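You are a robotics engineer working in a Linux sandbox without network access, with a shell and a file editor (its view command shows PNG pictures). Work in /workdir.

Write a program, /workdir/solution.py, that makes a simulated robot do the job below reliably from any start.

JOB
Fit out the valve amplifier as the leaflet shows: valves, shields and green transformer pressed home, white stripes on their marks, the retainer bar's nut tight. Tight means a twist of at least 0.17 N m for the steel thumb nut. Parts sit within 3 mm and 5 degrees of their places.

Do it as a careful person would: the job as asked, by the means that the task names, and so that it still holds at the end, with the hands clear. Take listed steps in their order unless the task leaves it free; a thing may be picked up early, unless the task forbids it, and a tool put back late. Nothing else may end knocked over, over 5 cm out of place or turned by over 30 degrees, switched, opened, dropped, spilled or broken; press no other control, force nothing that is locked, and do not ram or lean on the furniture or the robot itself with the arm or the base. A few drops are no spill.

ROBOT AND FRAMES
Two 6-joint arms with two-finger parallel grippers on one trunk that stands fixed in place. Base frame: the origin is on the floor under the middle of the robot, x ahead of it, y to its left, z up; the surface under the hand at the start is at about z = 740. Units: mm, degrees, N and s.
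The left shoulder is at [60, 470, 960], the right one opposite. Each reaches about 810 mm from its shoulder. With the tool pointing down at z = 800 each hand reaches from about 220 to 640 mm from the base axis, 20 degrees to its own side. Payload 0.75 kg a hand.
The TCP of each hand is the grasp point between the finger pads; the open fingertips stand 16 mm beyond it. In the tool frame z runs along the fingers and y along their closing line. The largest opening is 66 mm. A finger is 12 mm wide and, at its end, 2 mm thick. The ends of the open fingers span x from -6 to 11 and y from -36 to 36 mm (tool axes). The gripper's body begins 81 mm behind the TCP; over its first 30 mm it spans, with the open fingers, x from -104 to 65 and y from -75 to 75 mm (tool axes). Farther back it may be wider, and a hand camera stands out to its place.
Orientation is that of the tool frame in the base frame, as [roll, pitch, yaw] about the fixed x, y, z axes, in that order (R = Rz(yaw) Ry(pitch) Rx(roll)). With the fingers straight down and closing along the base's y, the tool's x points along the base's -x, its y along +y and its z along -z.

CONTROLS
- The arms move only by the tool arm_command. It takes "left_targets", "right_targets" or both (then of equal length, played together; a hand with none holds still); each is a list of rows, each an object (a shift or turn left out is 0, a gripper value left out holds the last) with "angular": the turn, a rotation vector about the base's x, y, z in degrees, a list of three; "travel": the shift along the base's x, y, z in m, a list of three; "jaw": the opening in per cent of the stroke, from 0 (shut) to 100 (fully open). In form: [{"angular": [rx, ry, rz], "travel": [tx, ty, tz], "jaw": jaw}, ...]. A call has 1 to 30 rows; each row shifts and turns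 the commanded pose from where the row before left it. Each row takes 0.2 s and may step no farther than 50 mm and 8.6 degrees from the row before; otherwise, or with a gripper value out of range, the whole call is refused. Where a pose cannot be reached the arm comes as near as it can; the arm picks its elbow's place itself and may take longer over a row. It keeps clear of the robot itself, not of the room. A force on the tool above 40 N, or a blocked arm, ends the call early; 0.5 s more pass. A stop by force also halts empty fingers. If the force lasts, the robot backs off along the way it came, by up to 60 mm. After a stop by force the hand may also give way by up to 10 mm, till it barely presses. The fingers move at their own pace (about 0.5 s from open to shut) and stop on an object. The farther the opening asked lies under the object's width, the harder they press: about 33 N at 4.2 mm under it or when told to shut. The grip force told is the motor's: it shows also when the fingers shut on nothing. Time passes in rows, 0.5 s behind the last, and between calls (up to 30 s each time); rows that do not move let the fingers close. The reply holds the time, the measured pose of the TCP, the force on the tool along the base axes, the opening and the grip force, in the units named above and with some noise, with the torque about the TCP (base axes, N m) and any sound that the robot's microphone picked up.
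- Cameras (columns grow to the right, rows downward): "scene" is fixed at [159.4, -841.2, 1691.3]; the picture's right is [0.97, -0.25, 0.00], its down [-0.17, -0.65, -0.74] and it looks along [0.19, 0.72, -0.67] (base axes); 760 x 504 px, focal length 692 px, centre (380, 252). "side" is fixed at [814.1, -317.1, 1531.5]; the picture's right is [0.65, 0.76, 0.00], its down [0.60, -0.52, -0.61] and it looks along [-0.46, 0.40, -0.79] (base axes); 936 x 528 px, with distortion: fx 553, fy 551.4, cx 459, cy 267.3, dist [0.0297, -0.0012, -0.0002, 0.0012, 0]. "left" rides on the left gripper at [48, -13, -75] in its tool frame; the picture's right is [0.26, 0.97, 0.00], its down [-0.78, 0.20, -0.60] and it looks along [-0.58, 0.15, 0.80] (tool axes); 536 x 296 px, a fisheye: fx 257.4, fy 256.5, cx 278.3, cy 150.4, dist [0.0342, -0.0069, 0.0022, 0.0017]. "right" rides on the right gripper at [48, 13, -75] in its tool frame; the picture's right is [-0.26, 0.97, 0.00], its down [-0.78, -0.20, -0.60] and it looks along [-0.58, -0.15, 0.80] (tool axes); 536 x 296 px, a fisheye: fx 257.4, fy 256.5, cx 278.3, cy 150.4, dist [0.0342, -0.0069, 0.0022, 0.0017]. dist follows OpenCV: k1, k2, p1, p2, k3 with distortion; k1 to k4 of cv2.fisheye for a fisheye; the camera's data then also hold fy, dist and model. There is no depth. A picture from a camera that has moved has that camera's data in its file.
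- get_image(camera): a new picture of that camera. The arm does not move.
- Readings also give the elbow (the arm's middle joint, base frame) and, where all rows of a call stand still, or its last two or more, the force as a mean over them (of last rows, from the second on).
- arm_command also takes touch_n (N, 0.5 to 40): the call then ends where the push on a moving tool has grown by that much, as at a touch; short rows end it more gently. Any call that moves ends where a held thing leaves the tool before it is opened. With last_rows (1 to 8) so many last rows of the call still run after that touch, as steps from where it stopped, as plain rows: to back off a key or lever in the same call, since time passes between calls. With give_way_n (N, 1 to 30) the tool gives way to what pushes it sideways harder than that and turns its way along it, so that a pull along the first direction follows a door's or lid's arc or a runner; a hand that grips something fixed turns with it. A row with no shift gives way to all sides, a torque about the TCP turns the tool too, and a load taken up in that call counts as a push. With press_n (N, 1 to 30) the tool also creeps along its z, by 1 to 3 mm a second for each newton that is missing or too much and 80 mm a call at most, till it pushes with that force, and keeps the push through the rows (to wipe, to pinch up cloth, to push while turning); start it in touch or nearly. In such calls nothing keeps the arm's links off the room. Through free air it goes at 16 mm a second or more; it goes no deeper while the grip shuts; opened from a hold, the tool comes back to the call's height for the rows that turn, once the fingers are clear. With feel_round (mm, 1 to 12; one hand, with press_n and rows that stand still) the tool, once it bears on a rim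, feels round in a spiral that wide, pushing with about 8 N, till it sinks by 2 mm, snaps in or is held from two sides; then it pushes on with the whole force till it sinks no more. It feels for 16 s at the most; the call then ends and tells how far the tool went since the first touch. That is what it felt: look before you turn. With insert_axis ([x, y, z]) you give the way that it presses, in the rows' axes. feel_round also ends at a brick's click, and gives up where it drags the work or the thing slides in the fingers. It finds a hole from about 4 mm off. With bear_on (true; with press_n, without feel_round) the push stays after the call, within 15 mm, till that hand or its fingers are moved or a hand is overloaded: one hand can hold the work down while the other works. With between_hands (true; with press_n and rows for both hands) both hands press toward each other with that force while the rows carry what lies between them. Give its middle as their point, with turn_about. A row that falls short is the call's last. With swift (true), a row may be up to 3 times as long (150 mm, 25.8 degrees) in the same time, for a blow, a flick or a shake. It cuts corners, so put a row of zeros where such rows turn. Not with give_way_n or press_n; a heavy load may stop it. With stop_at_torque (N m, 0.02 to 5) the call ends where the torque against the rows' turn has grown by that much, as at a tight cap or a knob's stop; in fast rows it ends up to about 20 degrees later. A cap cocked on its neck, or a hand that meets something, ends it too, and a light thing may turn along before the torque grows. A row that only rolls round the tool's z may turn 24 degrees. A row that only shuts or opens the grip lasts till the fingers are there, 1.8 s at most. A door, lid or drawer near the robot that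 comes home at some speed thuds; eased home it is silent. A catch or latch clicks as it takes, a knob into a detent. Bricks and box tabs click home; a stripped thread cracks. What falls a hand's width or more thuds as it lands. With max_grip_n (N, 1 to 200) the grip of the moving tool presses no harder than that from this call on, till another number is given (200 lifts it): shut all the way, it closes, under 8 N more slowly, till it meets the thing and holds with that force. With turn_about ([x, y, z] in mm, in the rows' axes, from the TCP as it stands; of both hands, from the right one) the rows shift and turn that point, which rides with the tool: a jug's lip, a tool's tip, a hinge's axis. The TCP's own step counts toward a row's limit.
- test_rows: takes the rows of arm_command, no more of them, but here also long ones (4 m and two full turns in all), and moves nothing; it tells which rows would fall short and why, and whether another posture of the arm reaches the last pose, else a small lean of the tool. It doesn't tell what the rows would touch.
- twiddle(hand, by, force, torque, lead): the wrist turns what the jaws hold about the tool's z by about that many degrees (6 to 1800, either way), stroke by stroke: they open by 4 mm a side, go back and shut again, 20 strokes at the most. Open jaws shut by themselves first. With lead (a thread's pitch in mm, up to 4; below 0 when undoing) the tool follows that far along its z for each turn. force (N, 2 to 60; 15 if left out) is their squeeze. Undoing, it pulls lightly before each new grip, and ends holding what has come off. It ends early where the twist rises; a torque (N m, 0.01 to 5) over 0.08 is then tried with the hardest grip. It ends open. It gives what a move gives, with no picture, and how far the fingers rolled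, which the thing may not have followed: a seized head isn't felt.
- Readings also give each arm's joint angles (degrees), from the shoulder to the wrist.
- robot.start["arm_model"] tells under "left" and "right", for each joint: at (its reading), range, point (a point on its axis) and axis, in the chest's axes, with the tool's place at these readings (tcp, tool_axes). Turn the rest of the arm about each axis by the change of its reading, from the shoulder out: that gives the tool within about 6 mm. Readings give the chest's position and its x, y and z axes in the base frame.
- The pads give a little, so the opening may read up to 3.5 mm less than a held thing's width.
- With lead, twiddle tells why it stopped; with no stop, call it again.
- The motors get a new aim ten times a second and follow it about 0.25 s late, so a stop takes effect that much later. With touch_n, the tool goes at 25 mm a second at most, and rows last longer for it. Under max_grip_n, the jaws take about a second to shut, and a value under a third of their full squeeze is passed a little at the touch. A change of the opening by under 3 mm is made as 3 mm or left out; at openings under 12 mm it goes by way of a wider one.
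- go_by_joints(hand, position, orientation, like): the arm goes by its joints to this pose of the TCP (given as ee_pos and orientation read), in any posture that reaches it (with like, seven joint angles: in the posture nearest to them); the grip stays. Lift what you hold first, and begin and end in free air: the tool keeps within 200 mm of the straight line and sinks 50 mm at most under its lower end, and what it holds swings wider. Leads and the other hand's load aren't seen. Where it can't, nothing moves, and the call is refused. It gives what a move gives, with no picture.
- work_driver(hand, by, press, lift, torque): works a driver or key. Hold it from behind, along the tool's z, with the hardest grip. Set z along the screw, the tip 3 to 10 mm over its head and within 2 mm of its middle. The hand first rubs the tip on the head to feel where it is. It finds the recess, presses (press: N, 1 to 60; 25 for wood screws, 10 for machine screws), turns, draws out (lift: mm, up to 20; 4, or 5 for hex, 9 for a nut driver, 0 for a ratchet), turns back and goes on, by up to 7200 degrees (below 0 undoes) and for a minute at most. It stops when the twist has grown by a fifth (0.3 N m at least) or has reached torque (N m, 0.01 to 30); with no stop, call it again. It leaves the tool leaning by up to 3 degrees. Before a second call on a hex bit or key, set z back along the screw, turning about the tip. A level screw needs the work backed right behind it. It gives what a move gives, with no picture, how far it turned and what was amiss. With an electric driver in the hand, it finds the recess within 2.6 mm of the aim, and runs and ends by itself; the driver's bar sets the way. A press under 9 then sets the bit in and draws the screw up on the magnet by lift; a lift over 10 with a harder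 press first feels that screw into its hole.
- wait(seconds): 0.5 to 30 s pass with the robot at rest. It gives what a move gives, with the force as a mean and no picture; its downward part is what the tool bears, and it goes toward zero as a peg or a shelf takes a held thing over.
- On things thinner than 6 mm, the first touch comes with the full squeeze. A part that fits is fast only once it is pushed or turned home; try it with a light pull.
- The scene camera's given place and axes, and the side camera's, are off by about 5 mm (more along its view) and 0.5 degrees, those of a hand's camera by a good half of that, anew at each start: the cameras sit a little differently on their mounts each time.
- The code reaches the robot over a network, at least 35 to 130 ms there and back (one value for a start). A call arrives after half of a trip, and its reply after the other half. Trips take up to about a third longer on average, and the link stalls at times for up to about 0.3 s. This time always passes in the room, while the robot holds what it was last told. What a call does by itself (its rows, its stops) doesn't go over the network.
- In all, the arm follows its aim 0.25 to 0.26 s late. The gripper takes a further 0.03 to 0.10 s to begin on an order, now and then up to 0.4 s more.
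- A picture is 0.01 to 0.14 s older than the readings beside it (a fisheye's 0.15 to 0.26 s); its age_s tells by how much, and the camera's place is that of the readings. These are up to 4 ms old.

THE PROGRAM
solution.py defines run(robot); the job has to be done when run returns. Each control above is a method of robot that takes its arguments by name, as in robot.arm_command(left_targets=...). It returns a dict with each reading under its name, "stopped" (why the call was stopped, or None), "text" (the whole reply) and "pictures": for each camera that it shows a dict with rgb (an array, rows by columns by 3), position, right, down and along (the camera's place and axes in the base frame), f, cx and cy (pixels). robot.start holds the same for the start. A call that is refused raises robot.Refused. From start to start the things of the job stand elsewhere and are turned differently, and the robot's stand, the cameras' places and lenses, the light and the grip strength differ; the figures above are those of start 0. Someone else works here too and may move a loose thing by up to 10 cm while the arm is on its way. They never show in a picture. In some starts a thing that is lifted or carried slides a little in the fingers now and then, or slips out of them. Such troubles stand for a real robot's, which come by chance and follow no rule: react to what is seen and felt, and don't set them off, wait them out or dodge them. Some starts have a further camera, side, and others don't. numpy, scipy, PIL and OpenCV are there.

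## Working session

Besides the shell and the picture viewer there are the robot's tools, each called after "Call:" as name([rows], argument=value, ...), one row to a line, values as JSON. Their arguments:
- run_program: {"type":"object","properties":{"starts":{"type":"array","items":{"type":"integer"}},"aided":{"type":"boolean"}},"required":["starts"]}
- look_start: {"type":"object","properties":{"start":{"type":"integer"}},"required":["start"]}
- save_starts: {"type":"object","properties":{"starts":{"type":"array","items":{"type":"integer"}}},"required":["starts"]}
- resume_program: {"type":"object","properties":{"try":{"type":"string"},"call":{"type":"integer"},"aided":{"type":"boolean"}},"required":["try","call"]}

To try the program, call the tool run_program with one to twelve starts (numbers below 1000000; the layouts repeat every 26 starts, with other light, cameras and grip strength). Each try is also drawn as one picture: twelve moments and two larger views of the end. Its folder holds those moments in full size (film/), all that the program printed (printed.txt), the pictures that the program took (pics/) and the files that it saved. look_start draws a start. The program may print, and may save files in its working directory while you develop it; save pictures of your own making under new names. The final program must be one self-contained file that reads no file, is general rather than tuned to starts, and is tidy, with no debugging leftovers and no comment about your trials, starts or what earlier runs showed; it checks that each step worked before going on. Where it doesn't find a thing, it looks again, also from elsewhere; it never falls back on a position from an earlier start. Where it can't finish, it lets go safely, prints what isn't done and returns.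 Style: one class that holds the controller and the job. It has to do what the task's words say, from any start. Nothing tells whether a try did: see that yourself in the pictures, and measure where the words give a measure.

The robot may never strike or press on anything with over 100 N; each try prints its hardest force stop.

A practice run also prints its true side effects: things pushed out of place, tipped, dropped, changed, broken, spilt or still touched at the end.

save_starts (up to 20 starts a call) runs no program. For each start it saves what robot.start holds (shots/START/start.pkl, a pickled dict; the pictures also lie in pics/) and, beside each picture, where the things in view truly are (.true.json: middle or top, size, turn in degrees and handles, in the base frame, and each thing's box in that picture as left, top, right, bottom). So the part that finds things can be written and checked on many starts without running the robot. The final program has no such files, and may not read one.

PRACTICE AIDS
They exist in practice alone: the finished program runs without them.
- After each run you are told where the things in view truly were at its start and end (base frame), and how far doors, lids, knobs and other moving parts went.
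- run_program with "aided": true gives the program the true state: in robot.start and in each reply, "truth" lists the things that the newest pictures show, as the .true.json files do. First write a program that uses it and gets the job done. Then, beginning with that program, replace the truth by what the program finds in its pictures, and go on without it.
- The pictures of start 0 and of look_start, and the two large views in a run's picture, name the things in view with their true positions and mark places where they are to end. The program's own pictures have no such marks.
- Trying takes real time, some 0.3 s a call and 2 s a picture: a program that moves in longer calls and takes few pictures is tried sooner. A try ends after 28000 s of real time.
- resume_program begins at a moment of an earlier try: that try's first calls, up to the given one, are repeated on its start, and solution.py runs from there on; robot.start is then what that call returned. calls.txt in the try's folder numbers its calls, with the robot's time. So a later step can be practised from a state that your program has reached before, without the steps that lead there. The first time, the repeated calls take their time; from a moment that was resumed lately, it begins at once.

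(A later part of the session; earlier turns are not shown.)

```bash
cd /workdir; cat src/20_see.py src/30_amp.py
```

```text
    # ---------------------------------------------------------------- pictures

    def look(self, arm):
        return self.make_view(arm, self.robot.get_image(camera=arm.side)["pictures"][arm.side])

    def make_view(self, arm, picture):
        left, _, right = np.linalg.svd(np.array([picture[key] for key in ("right", "down", "along")], float).T)
        place, axes = self.forward(arm, arm.joints)[:2]
        view = Record(arm=arm, joints=arm.joints.copy(), gap=arm.gap, rgb=picture["rgb"], layers={},
                      mount=((np.array(picture["position"], float) - place) @ axes, axes.T @ left @ right),
                      focal=np.array([picture["f"], picture.get("fy", picture["f"])]),
                      centre=np.array([picture["cx"], picture["cy"]]) - 0.5, lens=np.array(picture["dist"], float))
        arm.mount, arm.view = arm.mount or view.mount, view
        self.place_view(view)
        return view

    @staticmethod
    def mounted(arm, mount=None):
        """Place and axes of a hand's camera in its tool frame."""
        place, axes = mount or arm.mount
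        return place + axes @ arm.error[9:12], axes @ twist(arm.error[12:15])

    def place_view(self, view):
        view.tool = self.tool_pose(view.arm, view.joints)
        place, axes = self.mounted(view.arm, view.mount)
        view.place, view.axes = view.tool[0] + view.tool[1] @ place, view.tool[1] @ axes

    @staticmethod
    def project(view, points, pose=None):
        place, axes = pose or (view.place, view.axes)
        seen = ((points - place).reshape(-1, 3) @ axes).reshape(np.broadcast_shapes(np.shape(points), np.shape(place)))
        off_axis = np.hypot(seen[..., 0], seen[..., 1]) + 1e-9
        angle = np.arctan2(off_axis, seen[..., 2])
        square, k = np.minimum(angle * angle, 2.0), view.lens
        bent = angle * (1 + square * (k[0] + square * (k[1] + square * (k[2] + square * k[3]))))
        return seen[..., :2] * (bent / off_axis)[..., None] * view.focal + view.centre

    @staticmethod
    def rays(view, pixels):
        flat = (np.asarray(pixels, float) - view.centre) / view.focal
        angle = bent = np.linalg.norm(flat, axis=-1) + 1e-12
        for _ in range(6):
            square, k = angle * angle, view.lens
            angle = bent / (1 + square * (k[0] + square * (k[1] + square * (k[2] + square * k[3]))))
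        return np.concatenate([flat * (np.sin(angle) / bent)[..., None], np.cos(angle)[..., None]], -1) @ view.axes.T

    def on_level(self, view, pixels, height):
        rays = self.rays(view, pixels)
        return view.place + rays * ((height - view.place[2]) / np.minimum(rays[..., 2:], -0.05))

    @staticmethod
    def sample(image, pixels):
        """Reads a picture between its pixels; outside of it all is zero."""
        flat = np.clip(pixels, -9.0, 9999.0).astype(np.float32).reshape(-1, 2)
        padded = np.concatenate([flat, np.zeros((-len(flat) % 512 or 512, 2), np.float32)]).reshape(-1, 512, 2)
        values = cv2.remap(image, padded, None, cv2.INTER_LINEAR).reshape((-1,) + image.shape[2:])
        return values[:len(flat)].reshape(pixels.shape[:-1] + image.shape[2:])

    @staticmethod
    def finger_points(gap, sections=FINGER_SECTIONS):
        """Corners of both fingers' cross sections in the tool frame."""
        one = np.array([[x, gap / 2 + y, z] for z, x0, x1, y0, y1 in sections for x in (x0, x1) for y in (y0, y1)])
        return one, one * (1, -1, 1)

    def open_area(self, view):
        """One where the picture shows the room, zero on the fingers and outside of the lens."""
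        mask = np.ones(view.rgb.shape[:2], np.uint8)
        for finger in self.finger_points(view.gap):
            corners = self.project(view, finger, self.mounted(view.arm, view.mount))
            for first in range(0, len(corners) - 4, 4):
                cv2.fillConvexPoly(mask, cv2.convexHull(np.rint(corners[first:first + 8]).astype(np.int32)), 0)
        rows, columns = np.indices(mask.shape)
        mask[np.hypot(columns - view.centre[0], rows - view.centre[1]) > 1.04 * view.focal[0]] = 0
        return cv2.erode(mask, np.ones((5, 5), np.uint8), borderValue=0).astype(np.float32)

    def layer(self, view, name):
        """A picture's colour measures, with the table's grey taken as white of brightness one."""
        if name not in view.layers:
            if name == "open":
                value = self.open_area(view)
            elif name == "grey":
                value = self.table_colour(view)
            else:
                colour = cv2.GaussianBlur(view.rgb / self.layer(view, "grey"), (0, 0), 0.6)
                red, green, blue = cv2.split(colour)
                total = red + green + blue + 0.15
                value = {"light": lambda: total / 3.15,
                         "any": lambda: np.sqrt(colour + 0.05),
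                         "vivid": lambda: 3.0 * np.ptp(colour, axis=2) / total + np.maximum(0.6 - total / 3.15, 0.0),
                         "white": lambda: np.minimum(np.minimum(red, green), blue),
                         "red": lambda: 3.0 * (red - green - 1.5 * np.maximum(green - blue, 0.0)) / total,
                         "green": lambda: 3.0 * (green - red - np.maximum(blue - 0.8 * green, 0.0)) / total,
                         "warm": lambda: 3.0 * (red - blue) / total}[name]()
            view.layers[name] = value
        return view.layers[name]

    def table_colour(self, view):
        """The commonest greyish colour among the pixels that look at the bench."""
        rows, columns = np.mgrid[0:view.rgb.shape[0]:4, 0:view.rgb.shape[1]:4]
        spots = self.on_level(view, np.stack([columns, rows], -1), TABLE)
        colours = cv2.blur(view.rgb.astype(np.float32), (3, 3))[::4, ::4]
        usable = (self.layer(view, "open")[::4, ::4] > 0) & (np.ptp(colours, axis=2) < 0.36 * colours.max(2)) & (colours.max(2) > 50)
        bench = usable & (spots[..., 0] > 245) & (spots[..., 0] < 650) & (np.abs(spots[..., 1] - self.middle) < 215)
        if bench.sum() < 300:
            return view.arm.grey
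        colours = colours[bench]
        logs = np.log(colours)
        tint = np.column_stack([logs[:, 1] / 0.2, (logs[:, 0] - logs[:, 2]) / 0.05, (logs[:, 0] - logs[:, 1]) / 0.04])
        seeds = tint[::len(tint) // 60]
        alike = np.linalg.norm(tint - seeds[:, None], axis=2) < 1.2
        view.arm.grey = np.median(colours[alike[alike.sum(1).argmax()]], axis=0)
        return view.arm.grey

    def find_edges(self, image, pixels, normals, reach, least):
        """Along each normal, where the picture falls most steeply; and whether it does so clearly."""
        steps = np.arange(-reach - 1.0, reach + 1.01, 0.5)
        profile = self.sample(image, pixels[:, None] + steps[:, None] * normals[:, None])
        fall = profile[:, :-2] - profile[:, 2:]
        fall = fall if image.ndim == 2 else np.linalg.norm(fall, axis=2)
        steps = steps[1:-1]
        best = np.clip(np.argmax(fall * np.exp(-0.4 * (steps / reach) ** 2), axis=1), 1, len(steps) - 2)
        before, peak, after = (fall[np.arange(len(best)), best + shift] for shift in (-1, 0, 1))
        fine = np.clip(0.5 * (before - after) / np.minimum(before - 2 * peak + after, -1e-6), -1, 1)
        return pixels + normals * (steps[best] + 0.5 * fine)[:, None], (peak > least) & (peak >= 0.93 * np.maximum(before, after))

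    def trace(self, view, points, outward, name, least, reach, pose=None, masked=True):
        """Finds the edges that belong to outline points, on which a layer falls in the outward direction."""
        along, across = outward
        pixels = self.project(view, points, pose)
        tangents = unit(self.project(view, points + 0.1 * along, pose) - pixels)
        normals = tangents[:, ::-1] * (1, -1)
        normals *= np.sign(np.sum(normals * (self.project(view, points + 0.1 * across, pose) - pixels), axis=1))[:, None]
        image = self.layer(view, name.lstrip("-"))
        found, clear = self.find_edges(-image if name[0] == "-" else image, pixels, normals, reach, least)
        usable = self.layer(view, "open") if masked else np.ones(image.shape[:2], np.float32)
        shown = self.sample(usable, pixels) > 0.99
        return found, normals, clear & shown & (self.sample(usable, found + normals) > 0.99), shown

    def edge_misses(self, tracks, place, axes):
        """By how many pixels the outline points of a thing at this pose miss the edges found for them."""
        return np.concatenate([np.sum((self.project(view, place + points @ axes.T) - found) * normals, axis=1) for view, points, found, normals in tracks])

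    @staticmethod
    def adjust(misfit, start, mean, spread, noise, rounds=3):
        """Robust least squares with a prior; gives the values, the data's information and the misfits."""
        values = np.array(start, float)
        for _ in range(rounds):
            misses = misfit(values)
            slopes = np.column_stack([(misfit(values + step) - misses) / 0.01 for step in 0.01 * np.eye(len(values))])
            change = np.zeros(len(values))
            for _ in range(4):
                weights = 1.0 / (noise ** 2 + (misses + slopes @ change) ** 2 / 2.0)
                information = slopes.T @ (slopes * weights[:, None])
                change = np.linalg.solve(information + np.diag(spread ** -2.0), (mean - values) / spread ** 2 - slopes.T @ (weights * misses))
            values = values + change
        return values, information, misfit(values)

    # ---------------------------------------------------------------- the amplifier and the calibration

    def on_amp(self, x, y, z, amp=None):
        place, axes = amp or self.amp
        return place + axes @ (x, y, z - DECK)

    def amp_solids(self, amp=None):
        """Rows of x, y, yaw, half length, half width, corner radius and top."""
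        yaw = bearing((amp or self.amp)[1][:, 0])
        shapes = [((0, 1), *DECK_HALF, 0, DECK), (MAINS, *MAINS_HALF, 0, MAINS_TOP), (POST, 0, 0, 5.0, POST_SHOULDER), (POST, 0, 0, 3.0, POST_TOP)]
        shapes += [(spot, 0, 0, RINGS[kind][1], RIM) for kind, spots in SOCKETS.items() for spot in spots]
        return np.array([[*self.on_amp(*spot, DECK, amp)[:2], yaw, *rest] for spot, *rest in shapes])

    @staticmethod
    def distance(points, solids):
        """From each point to the nearest of the solids, which all stand on the bench."""
        nearest = np.full(points.shape[:-1], 99.0)
        for x, y, yaw, half_x, half_y, radius, top in solids:
            dx, dy, above = points[..., 0] - x, points[..., 1] - y, points[..., 2] - top
            if half_x or half_y:
                cos, sin = compass(yaw)[:2]
                dx, dy = np.abs(dx * cos + dy * sin) - half_x, np.abs(dy * cos - dx * sin) - half_y
                aside = np.hypot(np.maximum(dx, 0), np.maximum(dy, 0)) + np.minimum(np.maximum(dx, dy), 0) - radius
            else:
                aside = np.sqrt(dx * dx + dy * dy) - radius
            outside = np.sqrt(np.maximum(aside, 0) ** 2 + np.maximum(above, 0) ** 2)
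            nearest = np.minimum(nearest, outside + np.minimum(np.maximum(aside, above), 0))
        return nearest

    @staticmethod
    def in_sight(eye, points, solids, margin=0.5):
        """Whether the line from each point to the eye clears the solids."""
        way = unit(eye - points)
        start, clear = points + 7.0 * way, np.ones(len(points), bool)
        for x, y, yaw, half_x, half_y, radius, top in solids:
            length = (top + margin - start[:, 2]) / np.maximum(way[:, 2], 0.05)
            origin, ahead = (start - (x, y, 0.0)) @ spin(2, yaw)[:, :2], way @ spin(2, yaw)[:, :2] + 1e-9
            if half_x or half_y:
                half = (np.array([half_x, half_y]) + radius + margin) * np.sign(ahead)
                enter, leave = (-half - origin) / ahead, (half - origin) / ahead
                clear &= np.maximum(np.maximum(*enter.T), 0.0) > np.minimum(np.minimum(*leave.T), length)
            else:
                nearest = np.clip(-np.sum(origin * ahead, axis=1) / np.sum(ahead * ahead, axis=1), 0.0, length)
                clear &= (length < 0.0) | (np.hypot(*(origin + nearest[:, None] * ahead).T) > radius + margin)
        return clear

    @staticmethod
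    def segment(start, end, count, across):
        start, end = np.array(start, float), np.array(end, float)
        points = start + np.linspace(0.12, 0.88, count)[:, None] * (end - start)
        return points, np.tile(unit(end - start), (count, 1)), np.tile(np.array(across, float), (count, 1))

    @staticmethod
    def circle(centre, radius, count, outward=1.0):
        angles = np.arange(count) * 360.0 / count
        return np.array(centre, float) + radius * compass(angles), compass(angles + 90.0), outward * compass(angles)

    def amp_outline(self, eye):
        """Edges of the amplifier about the middle of its deck: points, along, outward, layer, least fall."""
        edges = []
        for kind, spots in SOCKETS.items():
            for x, y in spots:
                inner, outer = RINGS[kind]
                edges.append((*self.circle((x, y, RIM - DECK), outer, 20), "white", 0.1))
                edges.append((*self.circle((x, y, RIM - DECK), inner, 14, -1.0), "white", 0.1))
                for side in (-1, 1) if kind != "small" else ():
                    edges.append((*self.segment((x + 2.5 * side, y - 25, 0.2), (x + 2.5 * side, y - 35, 0.2), 4, (side, 0, 0)), "white", 0.1))
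        for out in ((1, 0, 0), (-1, 0, 0), (0, 1, 0), (0, -1, 0)):
            middle, half = np.append(DECK_HALF, 0) * out + (0, 1, -1.8), np.append(DECK_HALF, 0) * (1 - np.abs(out))
            facing = (eye - middle) @ out
            if facing < 0:
                edges.append((*self.segment(middle - 1.2 * half, middle + 1.2 * half, int(half.sum() / 3), out), "red", 0.08))
            elif facing > 25:
                middle = middle - 1.7 * np.array(out) - 2.1 * UP
                edges.append((*self.segment(middle - 1.2 * half, middle + 1.2 * half, int(half.sum() / 3), out), "light", 0.02))
        return edges

    def sight_amp(self, views, amp, spread, reaches, others=()):
        """Fits the amplifier's pose to some pictures, starting from a guess."""
        def posed(values):
            return amp[0] + values[:3], twist(values[3:]) @ amp[1]

        values, solids = np.zeros(6), np.vstack([self.amp_solids(amp)[1:], *others])
        outlines = [self.amp_outline((view.place - amp[0]) @ amp[1]) for view in views]
        for reach in reaches:
            place, axes = posed(values)
            tracks, expected = [], 0
            for view, edges in zip(views, outlines):
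                traces = [self.trace(view, place + points @ axes.T, (along @ axes.T, across @ axes.T), name, least, reach)
                          for points, along, across, name, least in edges]
                found, normals, clear, shown = (np.concatenate(column) for column in zip(*traces))
                points = np.vstack([edge[0] for edge in edges])
                free = self.in_sight(view.place, place + points @ axes.T, solids, 1.0)
                tracks.append((view, points[clear & free], found[clear & free], normals[clear & free]))
                expected += np.sum(shown & free)
            values, information, misses = self.adjust(lambda values: self.edge_misses(tracks, *posed(values)),
                                                      values, np.zeros(6), np.repeat(spread, 3), 0.25 * reach, 2)
        count = np.sum(np.abs(misses) < 1.0)
        return Record(view=views[0], amp=posed(values), information=information, share=count / max(expected, 20), count=count)

    def level_map(self, view, name, height, xs, ys):
        """A layer as it would lie on a level, rows along x and columns along y, and where it is seen."""
        pixels = self.project(view, self.grid(xs, ys, height))
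        return self.sample(self.layer(view, name), pixels), self.sample(self.layer(view, "open"), pixels)

    def search_amp(self, views, yaws=range(0, 360, 4)):
        """The best match of the amplifier's plan anywhere on the bench."""
        xs, ys, near = np.arange(200.0, 800.0, 3.0), np.arange(-450.0, 450.0, 3.0), np.arange(-150.0, 151.0, 3.0)
        maps = np.zeros((len(xs), len(ys), 3), np.float32)
        for view in views:
            for index, (name, height, level, gain) in enumerate((("red", DECK, 0.3, 5.0), ("white", RIM, 1.1, 4.0), ("light", DECK + 20, 0.45, 6.0))):
                values, seen = self.level_map(view, name, height, xs, ys)
                maps[..., index] += np.clip((values - level) * gain, -1, 1) * seen
        best = (-np.inf, None)
        for yaw in yaws:
            local = np.stack(np.meshgrid(near, near, indexing="ij"), -1) @ spin(2, yaw)[:2, :2]
            beyond = np.max(np.abs(local) - DECK_HALF, axis=-1)
            mains = np.max(np.abs(local - MAINS) - MAINS_HALF, axis=-1) < 0
            plan = np.zeros(local.shape[:2] + (3,), np.float32)
            plan[..., 0] = (beyond < 0) * ~mains - 1.5 * ((beyond > 0) & (beyond < 15))
            plan[..., 2] = -1.0 * mains
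            for kind, spots in SOCKETS.items():
                for spot in spots:
                    off = np.linalg.norm(local - spot, axis=-1) - RINGS[kind][1]
                    plan[off < 0, 0] = -1.0
                    plan[(off < 0) & (off > -6), 1] = 2.0
            _, score, _, (column, row) = cv2.minMaxLoc(cv2.matchTemplate(maps, plan, cv2.TM_CCORR))
            if score > best[0]:
                best = (score, (np.array([xs[row] + 150.0, ys[column] + 150.0, DECK]), spin(2, yaw)))
        return best[1]

    def sight_fingers(self, view):
        """Information on how the camera sits on the hand, from the outline of the open fingertips."""
        edges = []
        for side in (1, -1):
            corners = (FINGER_OUTLINE + (0, view.gap / 2, 0)) * (1, side, 1)
            edges += [self.segment(corners[0], corners[1], 10, (1, 0, 0)), self.segment(corners[2], corners[3], 6, (0, -side, 1)),
                      self.segment(corners[3], corners[4], 10, (-1, -side, 0))]
        points, along, across = (np.vstack(column) for column in zip(*edges))
        place, axes = view.mount

        def posed(values):
            return place + axes @ values[:3], axes @ twist(values[3:])

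        shifts = np.stack(np.meshgrid(np.arange(-7.0, 8), np.arange(-7.0, 8), np.arange(-12.0, 13, 2)), -1).reshape(-1, 3)
        normals = unit(self.project(view, points + across, view.mount) - self.project(view, points, view.mount))
        pixels = self.project(view, points - (shifts @ axes.T)[:, None], view.mount)
        light = np.log(self.layer(view, "light") + 0.1)
        contrast = np.clip(self.sample(light, pixels + 2 * normals) - self.sample(light, pixels - 2 * normals), -0.5, 0.8)
        values = np.append(shifts[contrast.sum(1).argmax()], np.zeros(3))
        for reach in (4, 2):
            found, normals, clear, _ = self.trace(view, points, (along, across), "-light", 0.05, reach, posed(values), False)
            values, information, misses = self.adjust(lambda values: np.sum((self.project(view, points, posed(values)) - found) * normals, axis=1) * clear,
                                                      values, np.zeros(6), np.array([2, 2, 4, 0.25, 0.25, 0.25]), 0.3)
        if np.sum(clear & (np.abs(misses) < 0.6)) >= 32:
            view.arm.tips.append((values, information))
            view.arm.error[9:] = values if len(view.arm.tips) == 1 else view.arm.error[9:]
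            view.layers.pop("open")
            self.place_view(view)

    @staticmethod
    def whitener(information, floor):
        """Matrix that turns a misfit into standard deviations, for data that also have this floor of noise."""
        return np.linalg.inv(np.linalg.cholesky(np.linalg.inv(information + 1e-6 * np.eye(6)) + np.diag(np.square(floor))))

    def add_sighting(self, sighting):
        view = sighting.view
        sighting.relative = ((sighting.amp[0] - view.place) @ view.axes, view.axes.T @ sighting.amp[1])
        sighting.weight = self.whitener(sighting.information, np.repeat([0.5, 0.12], 3))
        self.sightings.append(sighting)

    def calibrate(self):
        """Solves for the errors of both arms and the amplifier's pose from all sightings."""
        arms = list(self.arms.values())
        tips = [(arm, values, self.whitener(information, np.repeat([0.3, 0.1], 3))) for arm in arms for values, information in arm.tips]

        def misfit(values):
            arms[0].error, arms[1].error = values[:15].copy(), values[15:30].copy()
            self.amp = (np.append(values[30:32], DECK), spin(2, values[32]))
            misses = [weight @ (arm.error[9:] - seen) for arm, seen, weight in tips]
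            for sighting in self.sightings:
                view = sighting.view
                self.place_view(view)
                place, axes = view.place + view.axes @ sighting.relative[0], view.axes @ sighting.relative[1]
                misses.append(sighting.weight @ np.append(place - self.amp[0], np.degrees(cv2.Rodrigues(axes @ self.amp[1].T)[0])))
            return np.concatenate(misses)

        start = np.concatenate([arms[0].error, arms[1].error, self.amp[0][:2], [bearing(self.amp[1][:, 0])]])
        spread = np.concatenate([[0.8, 0.8, 0.8, 3, 3, 3, 1.5, 1.5, 1.5, 2, 2, 4, 0.25, 0.25, 0.25]] * 2 + [[100, 100, 30]])
        return self.adjust(misfit, start, np.append(np.zeros(30), start[30:]), spread, 1.0, 2)[2]
```

```bash
cd /workdir; cat src/35_parts.py src/40_survey.py
```

```text
    # ---------------------------------------------------------------- finding the parts

    @staticmethod
    def outline(kind, eye):
        """For each piece of a thing seen from `eye`: outline points, the ways along and out, and which are exposed."""
        ahead = unit(LOOKS[kind][0][0].mean(0) - eye)
        aside = unit(np.cross(ahead, (0.01, 0.02, 1.0)))
        basis = np.column_stack([aside, np.cross(ahead, aside)])

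        def flat(points):
            return (100.0 * (points - eye) @ basis / ((points - eye) @ ahead)[:, None]).astype(np.float32)

        hulls = [points[cv2.convexHull(flat(points), returnPoints=False)[:, 0]] for points, *_ in LOOKS[kind]]
        edges = []
        for hull, (_, name, count, _) in zip(hulls, LOOKS[kind]):
            loop = np.vstack([hull, hull[:1]])
            run = np.append(0.0, np.cumsum(np.linalg.norm(np.diff(flat(loop), axis=0), axis=1)))
            stops = (np.arange(count) + 0.5) * run[-1] / count
            points = np.column_stack([np.interp(stops, run, column) for column in loop.T])
            along = unit(np.diff(loop, axis=0))[np.searchsorted(run, stops) - 1]
            across = unit(np.cross(along, points - eye))
            across *= np.sign(np.sum(across * (points - hull.mean(0)), axis=1))[:, None]
            exposed = np.full(count, np.ptp(hull[:, 2]) > 0.1 or unit(eye - hull.mean(0))[2] > 0.25)
            for other, look in zip(hulls, LOOKS[kind]):
                if other is not hull and look[1] == name != "any":
                    exposed &= [cv2.pointPolygonTest(flat(other), spot, True) < 0.0 for spot in flat(points + 1.5 * across).tolist()]
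            edges.append((points, along, across, exposed))
        return edges

    def consensus(self, views, name, points, share=0.5):
        """A quantile of what the views show of a layer at each point; infinite where none sees it."""
        values = np.full((len(views),) + points.shape[:-1], np.inf, np.float32)
        for row, view in zip(values, views):
            pixels = self.project(view, points)
            seen = (self.sample(self.layer(view, "open"), pixels) > 0.99) & (np.linalg.norm(points - view.place, axis=-1) < 480.0)
            row[seen] = self.sample(self.layer(view, name), pixels[seen])
        values.sort(0)
        ranks = np.rint(share * np.maximum(np.isfinite(values).sum(0) - 1, 0)).astype(int)
        return np.take_along_axis(values, ranks[None], 0)[0]

    def match(self, views, kind, feet, frames, grain, solids):
        """How clearly the outline of a thing shows in the views at each of these poses."""
        middle = UP * np.vstack([look[0] for look in LOOKS[kind]])[:, 2].max() / 2
        slopes = np.arange(-85.0, 90.0, 10.0) if kind not in ("bar", "rack") else np.full(18, 89.0)
        if kind not in self.outlines:
            self.outlines[kind] = [self.outline(kind, middle + 300.0 * spin(1, -slope)[:, 0]) for slope in slopes]
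        middles = feet + frames @ middle
        total, weight = np.zeros(len(feet)), np.full(len(feet), 0.5)
        for view in views:
            far = np.linalg.norm(middles - view.place, axis=1)
            seen = np.flatnonzero((self.sample(self.layer(view, "open"), self.project(view, middles)) > 0.99) & (far < 480.0))
            seen = seen[self.in_sight(view.place, middles[seen], solids)]
            eyes = unit(np.einsum("ni,nij->nj", view.place - middles[seen], frames[seen]))
            bins = np.minimum(np.degrees(np.arcsin(eyes[:, 2])) // 10 + 9, 17).astype(int)
            facing = frames[seen] @ spin(2, bearing(eyes) * (slopes[0] < 0))
            score, count = np.zeros(len(seen)), np.zeros(len(seen))
            for index, (_, name, _, _) in enumerate(LOOKS[kind]):
                points, _, across, exposed = (np.array(column)[:, ::2] for column in zip(*(edges[index] for edges in self.outlines[kind])))
                pairs = np.concatenate([points - grain * across, points + grain * across], 1)[bins]
                pixels = self.project(view, feet[seen, None] + pairs @ np.swapaxes(facing, 1, 2))
                inside, outside = np.split(self.sample(self.layer(view, name.lstrip("-")), pixels), 2, 1)
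                step = np.linalg.norm(inside - outside, axis=2) - 0.05 if name == "any" else (inside - outside) * (-1 if name[0] == "-" else 1)
                usable = exposed[bins] & np.logical_and(*np.split(self.sample(self.layer(view, "open"), pixels) > 0.99, 2, 1))
                score += np.sum(np.clip(step / 0.3, -1.0, 1.0) * usable, axis=1)
                count += usable.sum(1)
            trust = (300.0 / far[seen]) ** 2 / 25.0
            total[seen] += trust * score
            weight[seen] += trust * count
        return total / weight

    def fit(self, views, kind, foot, frame, spread, reaches=(5, 3, 2), pivot=0.0, solids=None, basis=np.eye(3)):
        """Fits a thing's pose to its edges, from a guess that may be off by `spread` (shifts along a basis, turns about a pivot)."""
        centre, pieces = foot + frame @ (pivot * UP if np.ndim(pivot) == 0 else pivot), np.eye(len(LOOKS[kind]))

        def posed(values):
            turn = twist(basis @ values[3:6])
            return centre + basis @ values[:3] + turn @ (foot - centre), turn @ frame

        values, spread = np.zeros(6 + len(pieces)), np.append(spread, np.full(len(pieces), 0.5))
        for reach in reaches:
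            place, axes = posed(values)
            tracks, swells, expected = [], [], 0
            for view in views:
                scale = view.focal[0] / np.linalg.norm(place + axes @ LOOKS[kind][0][0].mean(0) - view.place)
                for (points, along, across, exposed), (_, name, _, slack), piece in zip(self.outline(kind, (view.place - place) @ axes), LOOKS[kind], pieces):
                    spots, weight = place + points @ axes.T, 1.0 / np.hypot(1.0, 2.0 * slack * scale)
                    found, normals, clear, shown = self.trace(view, spots, (along @ axes.T, across @ axes.T), name, 0.035, reach + round(slack * scale))
                    if solids is not None:
                        exposed = exposed & self.in_sight(view.place, spots, solids)
                    if kind in STRIPES:
                        exposed = exposed & ((np.abs(bearing(points)) > 40.0) | (np.abs(along[:, 2]) < 0.7))
                    use = clear & exposed
                    expected += np.sum(shown & exposed)
                    tracks.append((view, points[use], found[use], weight * normals[use]))
                    swells.append(np.tile(weight * scale * piece, (use.sum(), 1)))
            swells = np.vstack(swells)
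            values, _, misses = self.adjust(lambda values: self.edge_misses(tracks, *posed(values)) + swells @ values[6:],
                                            values, 0.0 * values, spread / 2.0, 0.25 * reach, 2)
        foot, frame = posed(values)
        return Record(foot=foot, frame=frame, share=np.sum(np.abs(misses) < 1.0) / max(expected, 20), change=values)

    @staticmethod
    def grid(xs, ys, height):
        return np.stack([*np.meshgrid(xs, ys, indexing="ij"), np.full((len(xs), len(ys)), height)], -1)

    def find_bench(self, views):
        """Finds the bay between the two tapes, the bench's front edge and the foot of the leaflet."""
        xs, ys = np.arange(200.0, 800.0, 3.0), self.amp[0][1] + np.arange(-480.0, 400.0, 2.0)
        light = np.minimum(self.consensus(views, "light", self.grid(xs, ys, TABLE)), 2.0)
        ridge = np.clip(light - np.maximum(np.roll(light, 6, 1), np.roll(light, -6, 1)), 0.0, 0.2)[(xs > 290) & (xs < 650)].mean(0)
        pairs = np.interp(ys - BAY_HALF, ys, ridge) + np.interp(ys + BAY_HALF, ys, ridge)
        self.middle = ys[np.argmax(pairs * (np.abs(ys - self.amp[0][1]) < 170.0))]
        bay = light[:, np.abs(ys - self.middle) < 170.0]
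        self.front = xs[np.argmax(np.mean(np.abs(bay - 1.0) < 0.22, axis=1) > 0.5)]
        paper = (np.mean(bay > 1.15, axis=1) > 0.3) & (xs > 600.0)
        self.back = xs[paper.argmax()] - 4.0 if paper.any() else 740.0

    def home_in(self, views, kind, foot, frame, step, count, solids):
        """The best match among the poses a few steps aside of this one."""
        tell, steps = TELLTALES[kind][0], step * np.arange(-count, count + 1.0)
        turns = np.arange(-15.0, 16.0, 5.0) if frame[2, 2] < 0.7 else np.arange(-4.0, 5.0, 2.0) if kind == "bar" else np.zeros(1)
        frames = np.tile(spin(2, turns) @ frame, (len(steps) ** 2, 1, 1))
        feet = np.repeat(self.grid(steps, steps, 0.0).reshape(-1, 3), len(turns), axis=0) + foot + tell * (frame[:, 2] - frames[:, :, 2])
        best = self.match(views, kind, feet, frames, max(step, 2.0), solids).argmax()
        return feet[best], frames[best]

    def new_part(self, kind, foot, frame, score):
        part = Record(kind=kind, score=score, home=None, doubt=np.inf, looked=np.zeros(360), moves=0, misses=0)
        part.foot, part.frame, part.inside, part.gripped = foot, frame, (foot, frame), (foot, frame)
        part.solid = self.solid_of(kind, foot, frame) if kind in SHAPES else None
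        return part

    def candidates(self, views, kind, xs, ys, lying, solids):
        """The best few poses of a kind of thing over a patch of the bench, standing or lying."""
        tell, name, least, grain = TELLTALES[kind]
        if lying:
            levels, frames = [TABLE + SHAPES[kind].radius], spin(2, np.arange(0.0, 360.0, 20.0)) @ spin(1, 90.0)
        else:
            levels = [TABLE + tell + lift for lift in {"bar": [12.0], "shield": [0.0], "nut": [0.0], "rack": [0.0]}.get(kind, [0.0, 12.5])]
            frames = spin(2, np.arange(0.0, 180.0, 6.0) if kind in ("bar", "rack") else np.zeros(1))
        step = grain * (1.5 if lying else 1.0)
        cells = np.array([self.grid(np.arange(*xs, step), np.arange(*ys, step), level) for level in levels])
        values = np.nan_to_num(self.consensus(views, name.lstrip("-"), cells), posinf=float(name[0] == "-"))
        if name[0] == "-":
            values = np.minimum(ndimage.grey_closing(values, (1, 13, 13)), 1.3) - values
        elif kind in ("bar", "rack"):
            values = ndimage.uniform_filter(values, (1, 7, 7))
        cells = cells[(values > least) & (np.minimum(self.distance(cells, solids), self.beside(cells)) > (6.0 if lying else 0.0))]
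        frames = np.tile(frames, (len(cells), 1, 1))
        cells = np.repeat(cells, len(frames) // max(len(cells), 1), axis=0)
        feet = cells - tell * frames[:, :, 2]
        scores, found = self.match(views, kind, feet, frames, grain, solids), []
        while len(found) < 3 + 2 * COUNTS.get(kind, 0) and scores.max(initial=0.0) > 0.12:
            best = scores.argmax()
            scores[np.hypot(*(cells - cells[best]).T[:2]) < 6.0 * grain] = 0.0
            near = [view for view in views if np.linalg.norm(view.place - cells[best]) < 480.0
                    and self.sample(self.layer(view, "open"), self.project(view, cells[best:best + 1]))[0] > 0.99]
            foot, frame = self.home_in(near, kind, feet[best], frames[best], step / 2.5, 2, solids)
            fit = self.fit(near, kind, foot, frame, (3, 3, 2, 2, 2, 5) if lying else (8, 8, 8, 0.2, 0.2, 8), (2, 2) if lying else (3, 2), tell, solids)
            score = self.match(near, kind, fit.foot[None], fit.frame[None], 2.0, solids)[0]
            found.append(self.new_part(kind, fit.foot, fit.frame, score + fit.share / 2))
        return found

    def find_parts(self, views, xs, ys):
        """Adds the parts that are still unaccounted for, as far as they show on this patch of the bench."""
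        for kind in ("bar", "green", "large", "shield", "small", "nut"):
            missing = COUNTS[kind] - sum(part.kind == kind for part in self.parts)
            if not missing:
                continue
            solids = self.solids()
            found = self.candidates(views, kind, xs, ys, False, solids)
            if kind == "small" or kind in ("green", "large") and sum(part.score > 0.9 for part in found) < missing:
                found += self.candidates(views, kind, xs, ys, True, solids)
            for part in sorted(found, key=lambda part: -part.score):
                axis = part.foot + np.linspace(0.45, 0.9, 5)[:, None] * SHAPES[kind].height * part.frame[:, 2]
                apart = self.distance(axis, self.solids()).min() > min(SHAPES[kind].radius, 12.0) - (4.0 if part.frame[2, 2] > 0.7 else 8.0)
                if missing and apart and part.score > (0.7 if kind == "nut" else 0.55):
                    self.parts.append(part)
                    missing -= 1
            for view in views:
                view.layers = {name: view.layers[name] for name in ("open", "grey") if name in view.layers}

    def find_fixtures(self, views):
        """Finds the rack, and how high the things of the neighbouring bays stand."""
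        racks = self.candidates(views, "rack", (self.front + 50.0, self.back - 50.0), (self.middle - 220.0, self.middle + 220.0), False, self.amp_solids())
        for rack in sorted((rack for rack in racks if rack.score > 0.55), key=lambda rack: -rack.score)[:1]:
            self.fixtures.append(np.array([*rack.foot[:2], bearing(rack.frame[:, 0]), 105.0, 55.0, 0.0, TABLE + 22.0]))
        xs, ys, zs = (FIELD_LOW[axis] + FIELD_STEP * np.arange(FIELD_SIZE[axis]) for axis in range(3))
        beside = np.abs(np.abs(ys - self.middle) - BAY_HALF - 110.0) < 90.0
        taken = np.zeros(FIELD_SIZE, bool)
        taken[:, beside, 0] = ((xs > self.front + 10.0) & (xs < self.back))[:, None]
        for level in np.flatnonzero(zs < TABLE + 110.0)[1:]:
            cells = self.grid(xs, ys[beside], zs[level])[taken[:, beside, level - 1]]
            stays = np.zeros(taken[:, beside, level].shape, bool)
            stays[taken[:, beside, level - 1]] = self.consensus(views, "vivid", cells, 0.2) > 0.3
            taken[:, beside, level] = ndimage.binary_opening(stays, np.ones((3, 3)))
        taken[..., 0] = False
        self.field = (ndimage.distance_transform_edt(~taken) * FIELD_STEP - FIELD_STEP / 2).astype(np.float32)

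    def beside(self, points):
        """From each point to the things of the neighbouring bays."""
        cells = np.clip(np.rint((points - FIELD_LOW) / FIELD_STEP), 0, np.array(FIELD_SIZE) - 1).astype(np.int16)
        return self.field[cells[..., 0], cells[..., 1], cells[..., 2]]

    def stripe_signs(self, views, kind, foot, frame, solids=()):
        """For each degree round a keyed part's own axes: how much it looks like the stripe, and how well it is seen."""
        angles = np.arange(360.0)
        total, weight = np.zeros(360), np.zeros(360)
        for view in views:
            for radii, heights, flank, square in STRIPES[kind]:
                points = foot + (np.array(radii)[..., None] * compass(angles)[:, None] + np.array(heights)[..., None] * UP) @ frame.T
                normals = (compass(angles) if np.ndim(heights) else np.tile(UP, (360, 1))) @ frame.T
                pixels, middles = self.project(view, points), points.mean(1)
                facing = np.sum(normals * unit((view.place - middles) @ (np.eye(3) - np.ndim(heights) * np.outer(frame[:, 2], frame[:, 2]))), axis=1)
                shade = self.sample(self.layer(view, "white" if kind == "large" else "green"), pixels) * (1.0 if kind == "large" else -1.0)
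                inside = ndimage.uniform_filter1d(shade, 7, axis=0, mode="wrap")
                ridge = np.quantile(inside - np.maximum(np.roll(shade, flank, 0), np.roll(shade, -flank, 0)), 0.35, axis=1)
                width = np.linalg.norm(np.roll(pixels, 6, 0) - np.roll(pixels, -6, 0), axis=2).mean(1)
                seen = (self.sample(self.layer(view, "open"), pixels).min(1) > 0.99) & (facing > square) & self.in_sight(view.place, middles, solids)
                trust = seen * np.clip(width / 6.0 - 0.25, 0.0, 1.0) * np.clip(np.linalg.norm(pixels[:, 0] - pixels[:, -1], axis=1) / 12.0, 0.0, 1.0)
                total += trust * np.clip(ridge, -0.05, 0.3)
                weight += trust
        return total, weight

    # ---------------------------------------------------------------- the survey

    def park(self, arm):
        self.follow(arm, self.swing(arm, self.joints_for(arm, np.array([370.0, -430.0 * arm.sign, 1080.0]), attitude(0.0, 10.0), arm.joints)))

    def viewpoint(self, arm, target, heading, lean, distance, off=20.0):
        """Joint angles from which the camera has the target above the fingers, leaning no more than needed."""
        outward = bearing(target - arm.shoulder)
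        for share in np.linspace(0.0, 1.0, 21):
            axes = attitude(heading + share * wrap(outward - heading), lean + share * (45.0 - lean))
            place = target - axes @ (distance * spin(1, -off)[:, 2] + (48.0, 0.0, -75.0))
            place[2] = max(place[2], 950.0)
            if self.inverse(arm, place, axes)[1] < 565.0:
                return self.joints_for(arm, place, axes)
        return None

    def visit(self, arm, target, *how):
        joints = self.viewpoint(arm, np.array(target, float), *how)
        if joints is None:
            return []
        self.follow(arm, self.swing(arm, joints), rest=2)
        return [self.look(arm)]

    def survey(self):
        """Looks the bench over with both hands, finds the amplifier and calibrates the arms on it."""
        views = []
        self.park(self.arms["right"])
        for arm in self.arms.values():
            for row, y in enumerate((215.0, 90.0, -35.0)):
                for x in (290.0, 400.0, 510.0, 630.0)[::-1 if row % 2 else 1]:
                    views += self.visit(arm, (x, -y * arm.sign, TABLE), (15.0, 40.0, 20.0)[row] * arm.sign, -12.0, 310.0)
            own = [view for view in views if view.arm is arm]
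            for view in own[::4]:
                self.sight_fingers(view)
            self.amp = self.search_amp(own)
            outward = bearing(self.amp[0] - arm.shoulder)
            for turn, lean, distance in ((55, -10, 270), (15, 35, 240), (-35, 25, 250), (-60, -10, 270)):
                views += self.visit(arm, self.amp[0], outward - turn * arm.sign, lean, distance, 24.0)
            self.park(arm)
            for view in (view for view in views if view.arm is arm):
                self.place_view(view)
                guess = self.search_amp([view], bearing(self.amp[1][:, 0]) + np.arange(-8.0, 9.0, 4.0))
                sighting = self.sight_amp([view], guess, (10, 3), (6, 3, 2, 1.5))
                if sighting.share > 0.75 and sighting.count > 100 and np.linalg.norm(sighting.amp[0] - self.amp[0]) < 45:
                    self.add_sighting(sighting)
                view.layers.clear()
        self.calibrate()
        self.calibrate()
        for view in views:
            self.place_view(view)
        return views
```

```bash
cd /workdir; cat src/50_plan.py src/60_grasp.py
```

```text
    # ---------------------------------------------------------------- keeping clear

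    @staticmethod
    def finger_cloud(gap):
        """Points on the outline of both fingers in the tool frame."""
        points = []
        for z in (16, 11, 5, -2, -10, -19, -28, -37, -46, -56, -66):
            x0, x1, y0, y1 = (np.interp(-z, -FINGER_SECTIONS[:, 0], column) for column in FINGER_SECTIONS.T[1:])
            points += [(x, gap / 2 + y, z) for x in np.linspace(x0, x1, int((x1 - x0) / 11) + 2) for y in (y0, y1)]
        return np.vstack([points, np.array(points) * (1, -1, 1)])

    @staticmethod
    def body_cloud():
        """Points on the faces of the hand's body in the tool frame."""
        points = []
        for box in HAND_BOXES:
            low, high = np.array(box[::2], float), np.array(box[1::2], float)
            grid = np.stack(np.meshgrid(*(np.linspace(a, b, int((b - a) / 21) + 2) for a, b in zip(low, high))), -1).reshape(-1, 3)
            points.append(grid[np.any((grid == low) | (grid == high), axis=1)])
        return np.vstack(points)

    def solids(self, *without):
        """All that stands on the bench, as rows for `distance`."""
        rows = [part.solid for part in self.parts if not any(part is other for other in without)]
        return np.vstack([self.amp_solids(), *self.fixtures, *rows])

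    def room(self, points, solids):
        """Free room round each point: to the solids, the bench and the leaflets behind it."""
        behind = (self.back + 0.4 * (points[..., 2] - TABLE) - points[..., 0]) / 1.08
        room = np.minimum(np.minimum(points[..., 2] - TABLE + 3.0, behind), np.minimum(self.beside(points), 40.0))
        low = points[..., 2] < solids[:, 6].max() + 40.0
        if low.any():
            spots = points[low]
            gaps = np.maximum(np.maximum(spots[:, :2].min(0) - solids[:, :2], solids[:, :2] - spots[:, :2].max(0)), 0.0)
            near = np.linalg.norm(gaps, axis=1) - np.hypot(solids[:, 3], solids[:, 4]) - solids[:, 5] < 40.0
            room[low] = np.minimum(room[low], self.distance(spots, solids[near]))
        return room

    def clearance(self, arm, places, axes, gap, solids, load=None):
        """Least free room of the fingers, a load, the hand and the forearm at each of these poses."""
        fingers = self.finger_cloud(gap)
        cloud = np.vstack([fingers, np.zeros((0, 3)) if load is None else load, self.body])
        margins = np.where(np.arange(len(cloud)) < len(cloud) - len(self.body), 0.0, 6.0)
        room = self.room((places[..., None, :] + cloud @ np.swapaxes(axes, -1, -2)).astype(np.float32), solids) - margins
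        wrist = places - axes[..., 2] * HAND
        forearm = wrist[..., None, :] + unit(arm.shoulder + 330.0 * UP - wrist)[..., None, :] * np.array([[20.0], [50.0], [85.0]])
        return np.minimum(room.min(-1), self.room(forearm - 32.0 * UP, solids).min(-1) - 15.0)

    def path_clearance(self, arm, path):
        """Clearance along a path of joint angles, with what the hand holds."""
        path = np.array([arm.joints, *path])
        fine = [a + (b - a) * share for a, b in zip(path, path[1:]) for share in (0.34, 0.67, 1.0)]
        places, axes = (np.array(column) for column in zip(*(self.tool_pose(arm, joints) for joints in [path[0], *fine])))
        return self.clearance(arm, places, axes, arm.gap, self.solids(arm.holds), arm.holds and arm.holds.cloud)

    def raised(self, arm, joints, height, stretch=580.0):
        """The same attitude with the tool no lower than this, drawn toward the shoulder as far as the reach asks."""
        place, axes = self.tool_pose(arm, joints)
        place = place + UP * max(height - place[2], 0.0)
        stretch = max(stretch, self.inverse(arm, *self.tool_pose(arm, joints))[1] + 0.5)
        while self.inverse(arm, place, axes)[1] > stretch:
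            place = place + 2.0 * unit((arm.shoulder - place) * (1, 1, 0))
        return place, axes

    def travel(self, arm, goal, rest=0):
        """Goes to these joint angles by the lowest way that keeps clear."""
        for other in self.arms.values():
            if other is not arm and -other.sign * self.tool_pose(other)[0][1] < 400.0:
                self.retire(other)
        best = (-np.inf, None)
        for height in (0.0, 860.0, 900.0, 935.0, 970.0, 1010.0, 1050.0):
            rise = self.straight(arm, *self.raised(arm, arm.joints, height), 30.0)
            fall = self.straight(arm, *self.raised(arm, goal, height), 30.0, goal)[::-1] + [goal]
            path = rise + self.swing(arm, fall[0], rise[-1]) + fall[1:]
            path = [joints for before, joints in zip([arm.joints] + path, path) if np.abs(joints - before).max() > 1e-3] or [goal]
            room = self.path_clearance(arm, path)
            steps = np.arange(len(room))
            wanted = np.minimum(np.minimum(room[0] - 1.0 + 0.6 * steps, room[-1] - 1.0 + 0.6 * steps[::-1]), 16.0)
            best = max(best, (np.min(room - wanted), path), key=lambda entry: entry[0])
            if best[0] >= 0.0:
                break
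        if best[0] < -10.0:
            raise Trouble(f"the {arm.side} arm finds no free way")
        self.follow(arm, best[1], rest=rest)

    def retire(self, arm):
        self.move(arm, *self.raised(arm, arm.joints, 1000.0), 35.0)
        self.park(arm)

    # ---------------------------------------------------------------- choosing grips

    @staticmethod
    def solid_of(kind, foot, frame):
        shape = SHAPES[kind]
        middle = foot + frame[:, 2] * shape.height / 2
        if kind == "bar":
            return np.array([*middle[:2], bearing(frame[:, 0]), BAR_HALF, shape.radius, 0.0, middle[2] + 4 + BAR_HALF * abs(frame[2, 0])])
        slant = np.hypot(*frame[:2, 2])
        top = middle[2] + abs(frame[2, 2]) * shape.height / 2 + slant * shape.radius
        return np.array([*middle[:2], bearing(frame[:, 2]), slant * max(shape.height - 1.4 * shape.radius, 0.0) / 2, 0.0, shape.radius, top])

    @staticmethod
    def cloud_of(kind):
        """Points on a part's surface in its own frame."""
        shape = SHAPES[kind]
        if kind == "bar":
            return np.array([(x, y, 0.0) for x in np.linspace(-BAR_HALF, BAR_HALF, 9) for y in (-shape.radius, 0.0, shape.radius)])
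        return np.vstack([shape.radius * compass(np.arange(0.0, 360.0, 45.0)) + z * UP for z in np.linspace(0.0, shape.height, 5)])

    def rate(self, arm, kind, foot, frame, places, axes, solids):
        """How well tool poses suit for holding a part where it stands: mm of free room, less some drawbacks."""
        joints, stretch = self.inverse(arm, places, axes)
        stretch = np.maximum(stretch, self.inverse(arm, places + 60.0 * UP, axes)[1] - 4.0)
        usable = (stretch < 599.0) & (joints[..., 4] > 9.0) & (axes[..., 2, 2] < -0.2) & (np.abs(axes[..., 2, 1]) < 0.7)
        joints = joints - arm.error[:6]
        usable &= np.all((joints > JOINT_LOW) & (joints < JOINT_HIGH), axis=-1)
        merit = np.full(usable.shape, -99.0)
        if usable.any():
            room = self.clearance(arm, places[usable], axes[usable], 2.0 * SHAPES[kind].radius + OPENING, solids)
            body = places[usable][:, None] + self.body @ np.swapaxes(axes[usable], -1, -2)
            room = np.minimum(room, self.distance(body.astype(np.float32), [self.solid_of(kind, foot, frame)]).min(-1) - 3.0)
            merit[usable] = np.minimum(room, 9.0 + 0.1 * room)
        merit -= 0.1 * np.maximum(stretch - 570.0, 0.0) + 0.3 * np.maximum(joints[..., 1] - 62.0, 0.0) + 0.1 * np.maximum(28.0 - joints[..., 4], 0.0)
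        return merit - 0.01 * np.maximum(np.abs(joints[..., 5]) - 90.0, 0.0) - 6.0 * np.abs(axes[..., 2, 1])

    def grip_tables(self, kind, foot, frame, solids, depth=None):
        """For each arm the tool poses round a part, by grip, lean and turn, and how well each one suits."""
        shape = SHAPES[kind]
        turned = frame @ spin(2, np.arange(0.0, 360.0, 180.0 if kind == "bar" else TURN_STEP))
        spots = np.array([(along, 0.0, height) for along, height in shape.grips])
        axes = np.broadcast_to(turned @ attitude(0.0, LEANS)[:, None], (len(spots), len(LEANS), len(turned), 3, 3))
        places = foot + np.einsum("tij,gj->gti", turned, spots)[:, None] - axes @ (PAD[0], 0.0, depth or shape.depth)
        unseen = np.maximum((spots[:, 2:] - 5.0) * np.sin(np.radians(LEANS)) - 34.0, 0.0)
        drawback = (np.interp(LEANS, (-60.0, -5.0, 15.0, 40.0, 75.0), (4.0, 0.4, 0.0, 0.5, 2.6)) + 0.12 * unseen + 0.5 * np.arange(len(spots))[:, None])[..., None]
        return [Record(arm=arm, places=places, axes=axes, merit=self.rate(arm, kind, foot, frame, places, axes, solids) - drawback)
                for arm in self.arms.values()]

    @staticmethod
    def depth_for(part):
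        """How far along the fingers a part is taken: one that lies needs the very tips."""
        return 10.5 if part.kind == "small" and part.frame[2, 2] < 0.7 else SHAPES[part.kind].depth

    def tables_of(self, part, *more):
        return self.grip_tables(part.kind, part.foot, part.frame, np.vstack([self.solids(part), *more]), self.depth_for(part))

    @staticmethod
    def with_leeway(merit):
        """The merit of poses from which the hand also has to go round the part."""
        near, far = (ndimage.minimum_filter1d(np.maximum(merit, floor), size, mode="wrap") for floor, size in ((-6.0, 5), (0.0, 11)))
        return np.minimum(merit, 0.75 * near + 0.25 * far + 1.0)

    def best_move(self, part, sources, targets, turning=False):
        """The best grip with which one hand can both take a part and put it, with its stripe nearest to the mark."""
        moves = []
        for source, target in zip(sources, targets):
            taking, putting = source.merit[..., None], (self.with_leeway(target.merit) if turning else target.merit)[..., None, :]
            merit = 0.9 * np.minimum(taking, putting) + 0.1 * np.maximum(taking, putting)
            if turning and np.isfinite(part.doubt):
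                turns = np.arange(0.0, 360.0, TURN_STEP)
                merit = merit - 0.012 * np.abs(wrap(turns[:, None] - turns))
            index = np.unravel_index(merit.argmax(), merit.shape)
            moves.append(Record(part=part, merit=merit[index], arm=source.arm, place=source.places[index[:3]], axes=source.axes[index[:3]], aside=None))
        return max(moves, key=lambda move: move.merit)

    def free_spots(self, part, count=5):
        """Some places on the bench, apart from each other, that are clear and easy to reach."""
        cells = self.grid(np.arange(self.front + 35.0, 560.0, 10.0), self.middle + np.arange(-190.0, 191.0, 10.0), TABLE).reshape(-1, 3)
        solids, size = self.solids(), BAR_HALF if part.kind == "bar" else SHAPES[part.kind].radius
        room = np.minimum(self.distance(cells + 5.0 * UP, solids), self.beside(cells + 12.0 * UP)) - size
        far = np.max([np.linalg.norm((cells - arm.shoulder)[:, :2], axis=1) for arm in self.arms.values()], axis=0)
        score, spots = np.where(room > 14.0, np.minimum(room, 45.0) - 0.12 * np.maximum(far - 560.0, 0.0), -np.inf), []
        while len(spots) < count and np.isfinite(score.max()):
            spots.append(cells[score.argmax()])
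            score[np.linalg.norm(cells - spots[-1], axis=1) < 70.0] = -np.inf
        return spots

    def move_aside(self, part, sources, targets=None, more=()):
        """The best move of a part to a free spot from which it can go on to its targets, or be taken at all."""
        best = Record(merit=-99.0)
        solids = np.vstack([self.solids(part), *more])
        for spot in self.free_spots(part):
            for yaw in range(0, 180, 30) if part.kind == "bar" else [0]:
                tables = self.grip_tables(part.kind, spot, spin(2, yaw), solids)
                depth = self.depth_for(part)
                arrivals = tables if depth == SHAPES[part.kind].depth else self.grip_tables(part.kind, spot, spin(2, yaw), solids, depth)
                move = self.best_move(part, sources, arrivals)
                onward = self.best_move(part, tables, targets or tables, part.kind in TURNED and targets is not None).merit
                move.merit, move.aside = 0.9 * min(move.merit, onward) + 0.1 * max(move.merit, onward), (spot, spin(2, yaw))
                best = max(best, move, key=lambda move: move.merit)
        return best

    def home_pose(self, kind, spot, amp=None):
        """Foot and axes of a part at home, its stripe along the first axis."""
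        amp = amp or self.amp
        return self.on_amp(*spot, SHAPES[kind].home, amp), amp[1] @ spin(2, -90.0 * (kind in STRIPES))

    def home_solid(self, kind, spot):
        return self.solid_of(kind, *self.home_pose(kind, spot))

    def in_order(self, steps, before=()):
        """Sorts steps so that each leaves the hands room for the later ones."""
        def ease(step):
            solids = np.vstack([self.amp_solids(), *(self.home_solid(*other) for other in [*before, *steps] if other != step)])
            merits = [table.merit for table in self.grip_tables(step[0], *self.home_pose(*step), solids)]
            return max((self.with_leeway(merit) if step[0] in TURNED else merit).max() for merit in merits)

        steps, order = list(steps), []
        while steps:
            order.insert(0, max(steps, key=ease))
            steps.remove(order[0])
        return order

    def loose(self, kind=None):
        return [part for part in self.parts if part.home is None and kind in (None, part.kind)]

    def next_move(self, kind, spot):
        """What to carry next toward filling a place: the part itself, or something that has to be set aside first."""
        options, filled = [], self.home_solid(kind, spot)
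        for part in self.loose(kind):
            sources, solids = self.tables_of(part), self.solids(part)
            targets = self.grip_tables(kind, *self.home_pose(kind, spot), solids, self.depth_for(part))
            move = self.best_move(part, sources, targets, kind in TURNED)
            if move.merit < 5.0 and part.moves < 3:
                aside = self.move_aside(part, sources, self.grip_tables(kind, *self.home_pose(kind, spot), solids))
                move = aside if aside.merit > move.merit + 1.5 else move
            options.append(move)
        move = max(options, key=lambda move: min(move.merit, 6.0) + 0.01 * move.part.foot[0] - 1.5 * (move.aside is not None) - 2.0 * move.part.misses)
        for part in self.loose():
            if part is not move.part and move.aside is None and part.moves < 2:
                later = max(table.merit.max() for table in self.tables_of(part, filled))
                if later < 4.0:
                    aside = self.move_aside(part, self.tables_of(part), None, [filled])
                    move = aside if aside.merit > max(later + 2.0, -2.0) else move
        return move
```

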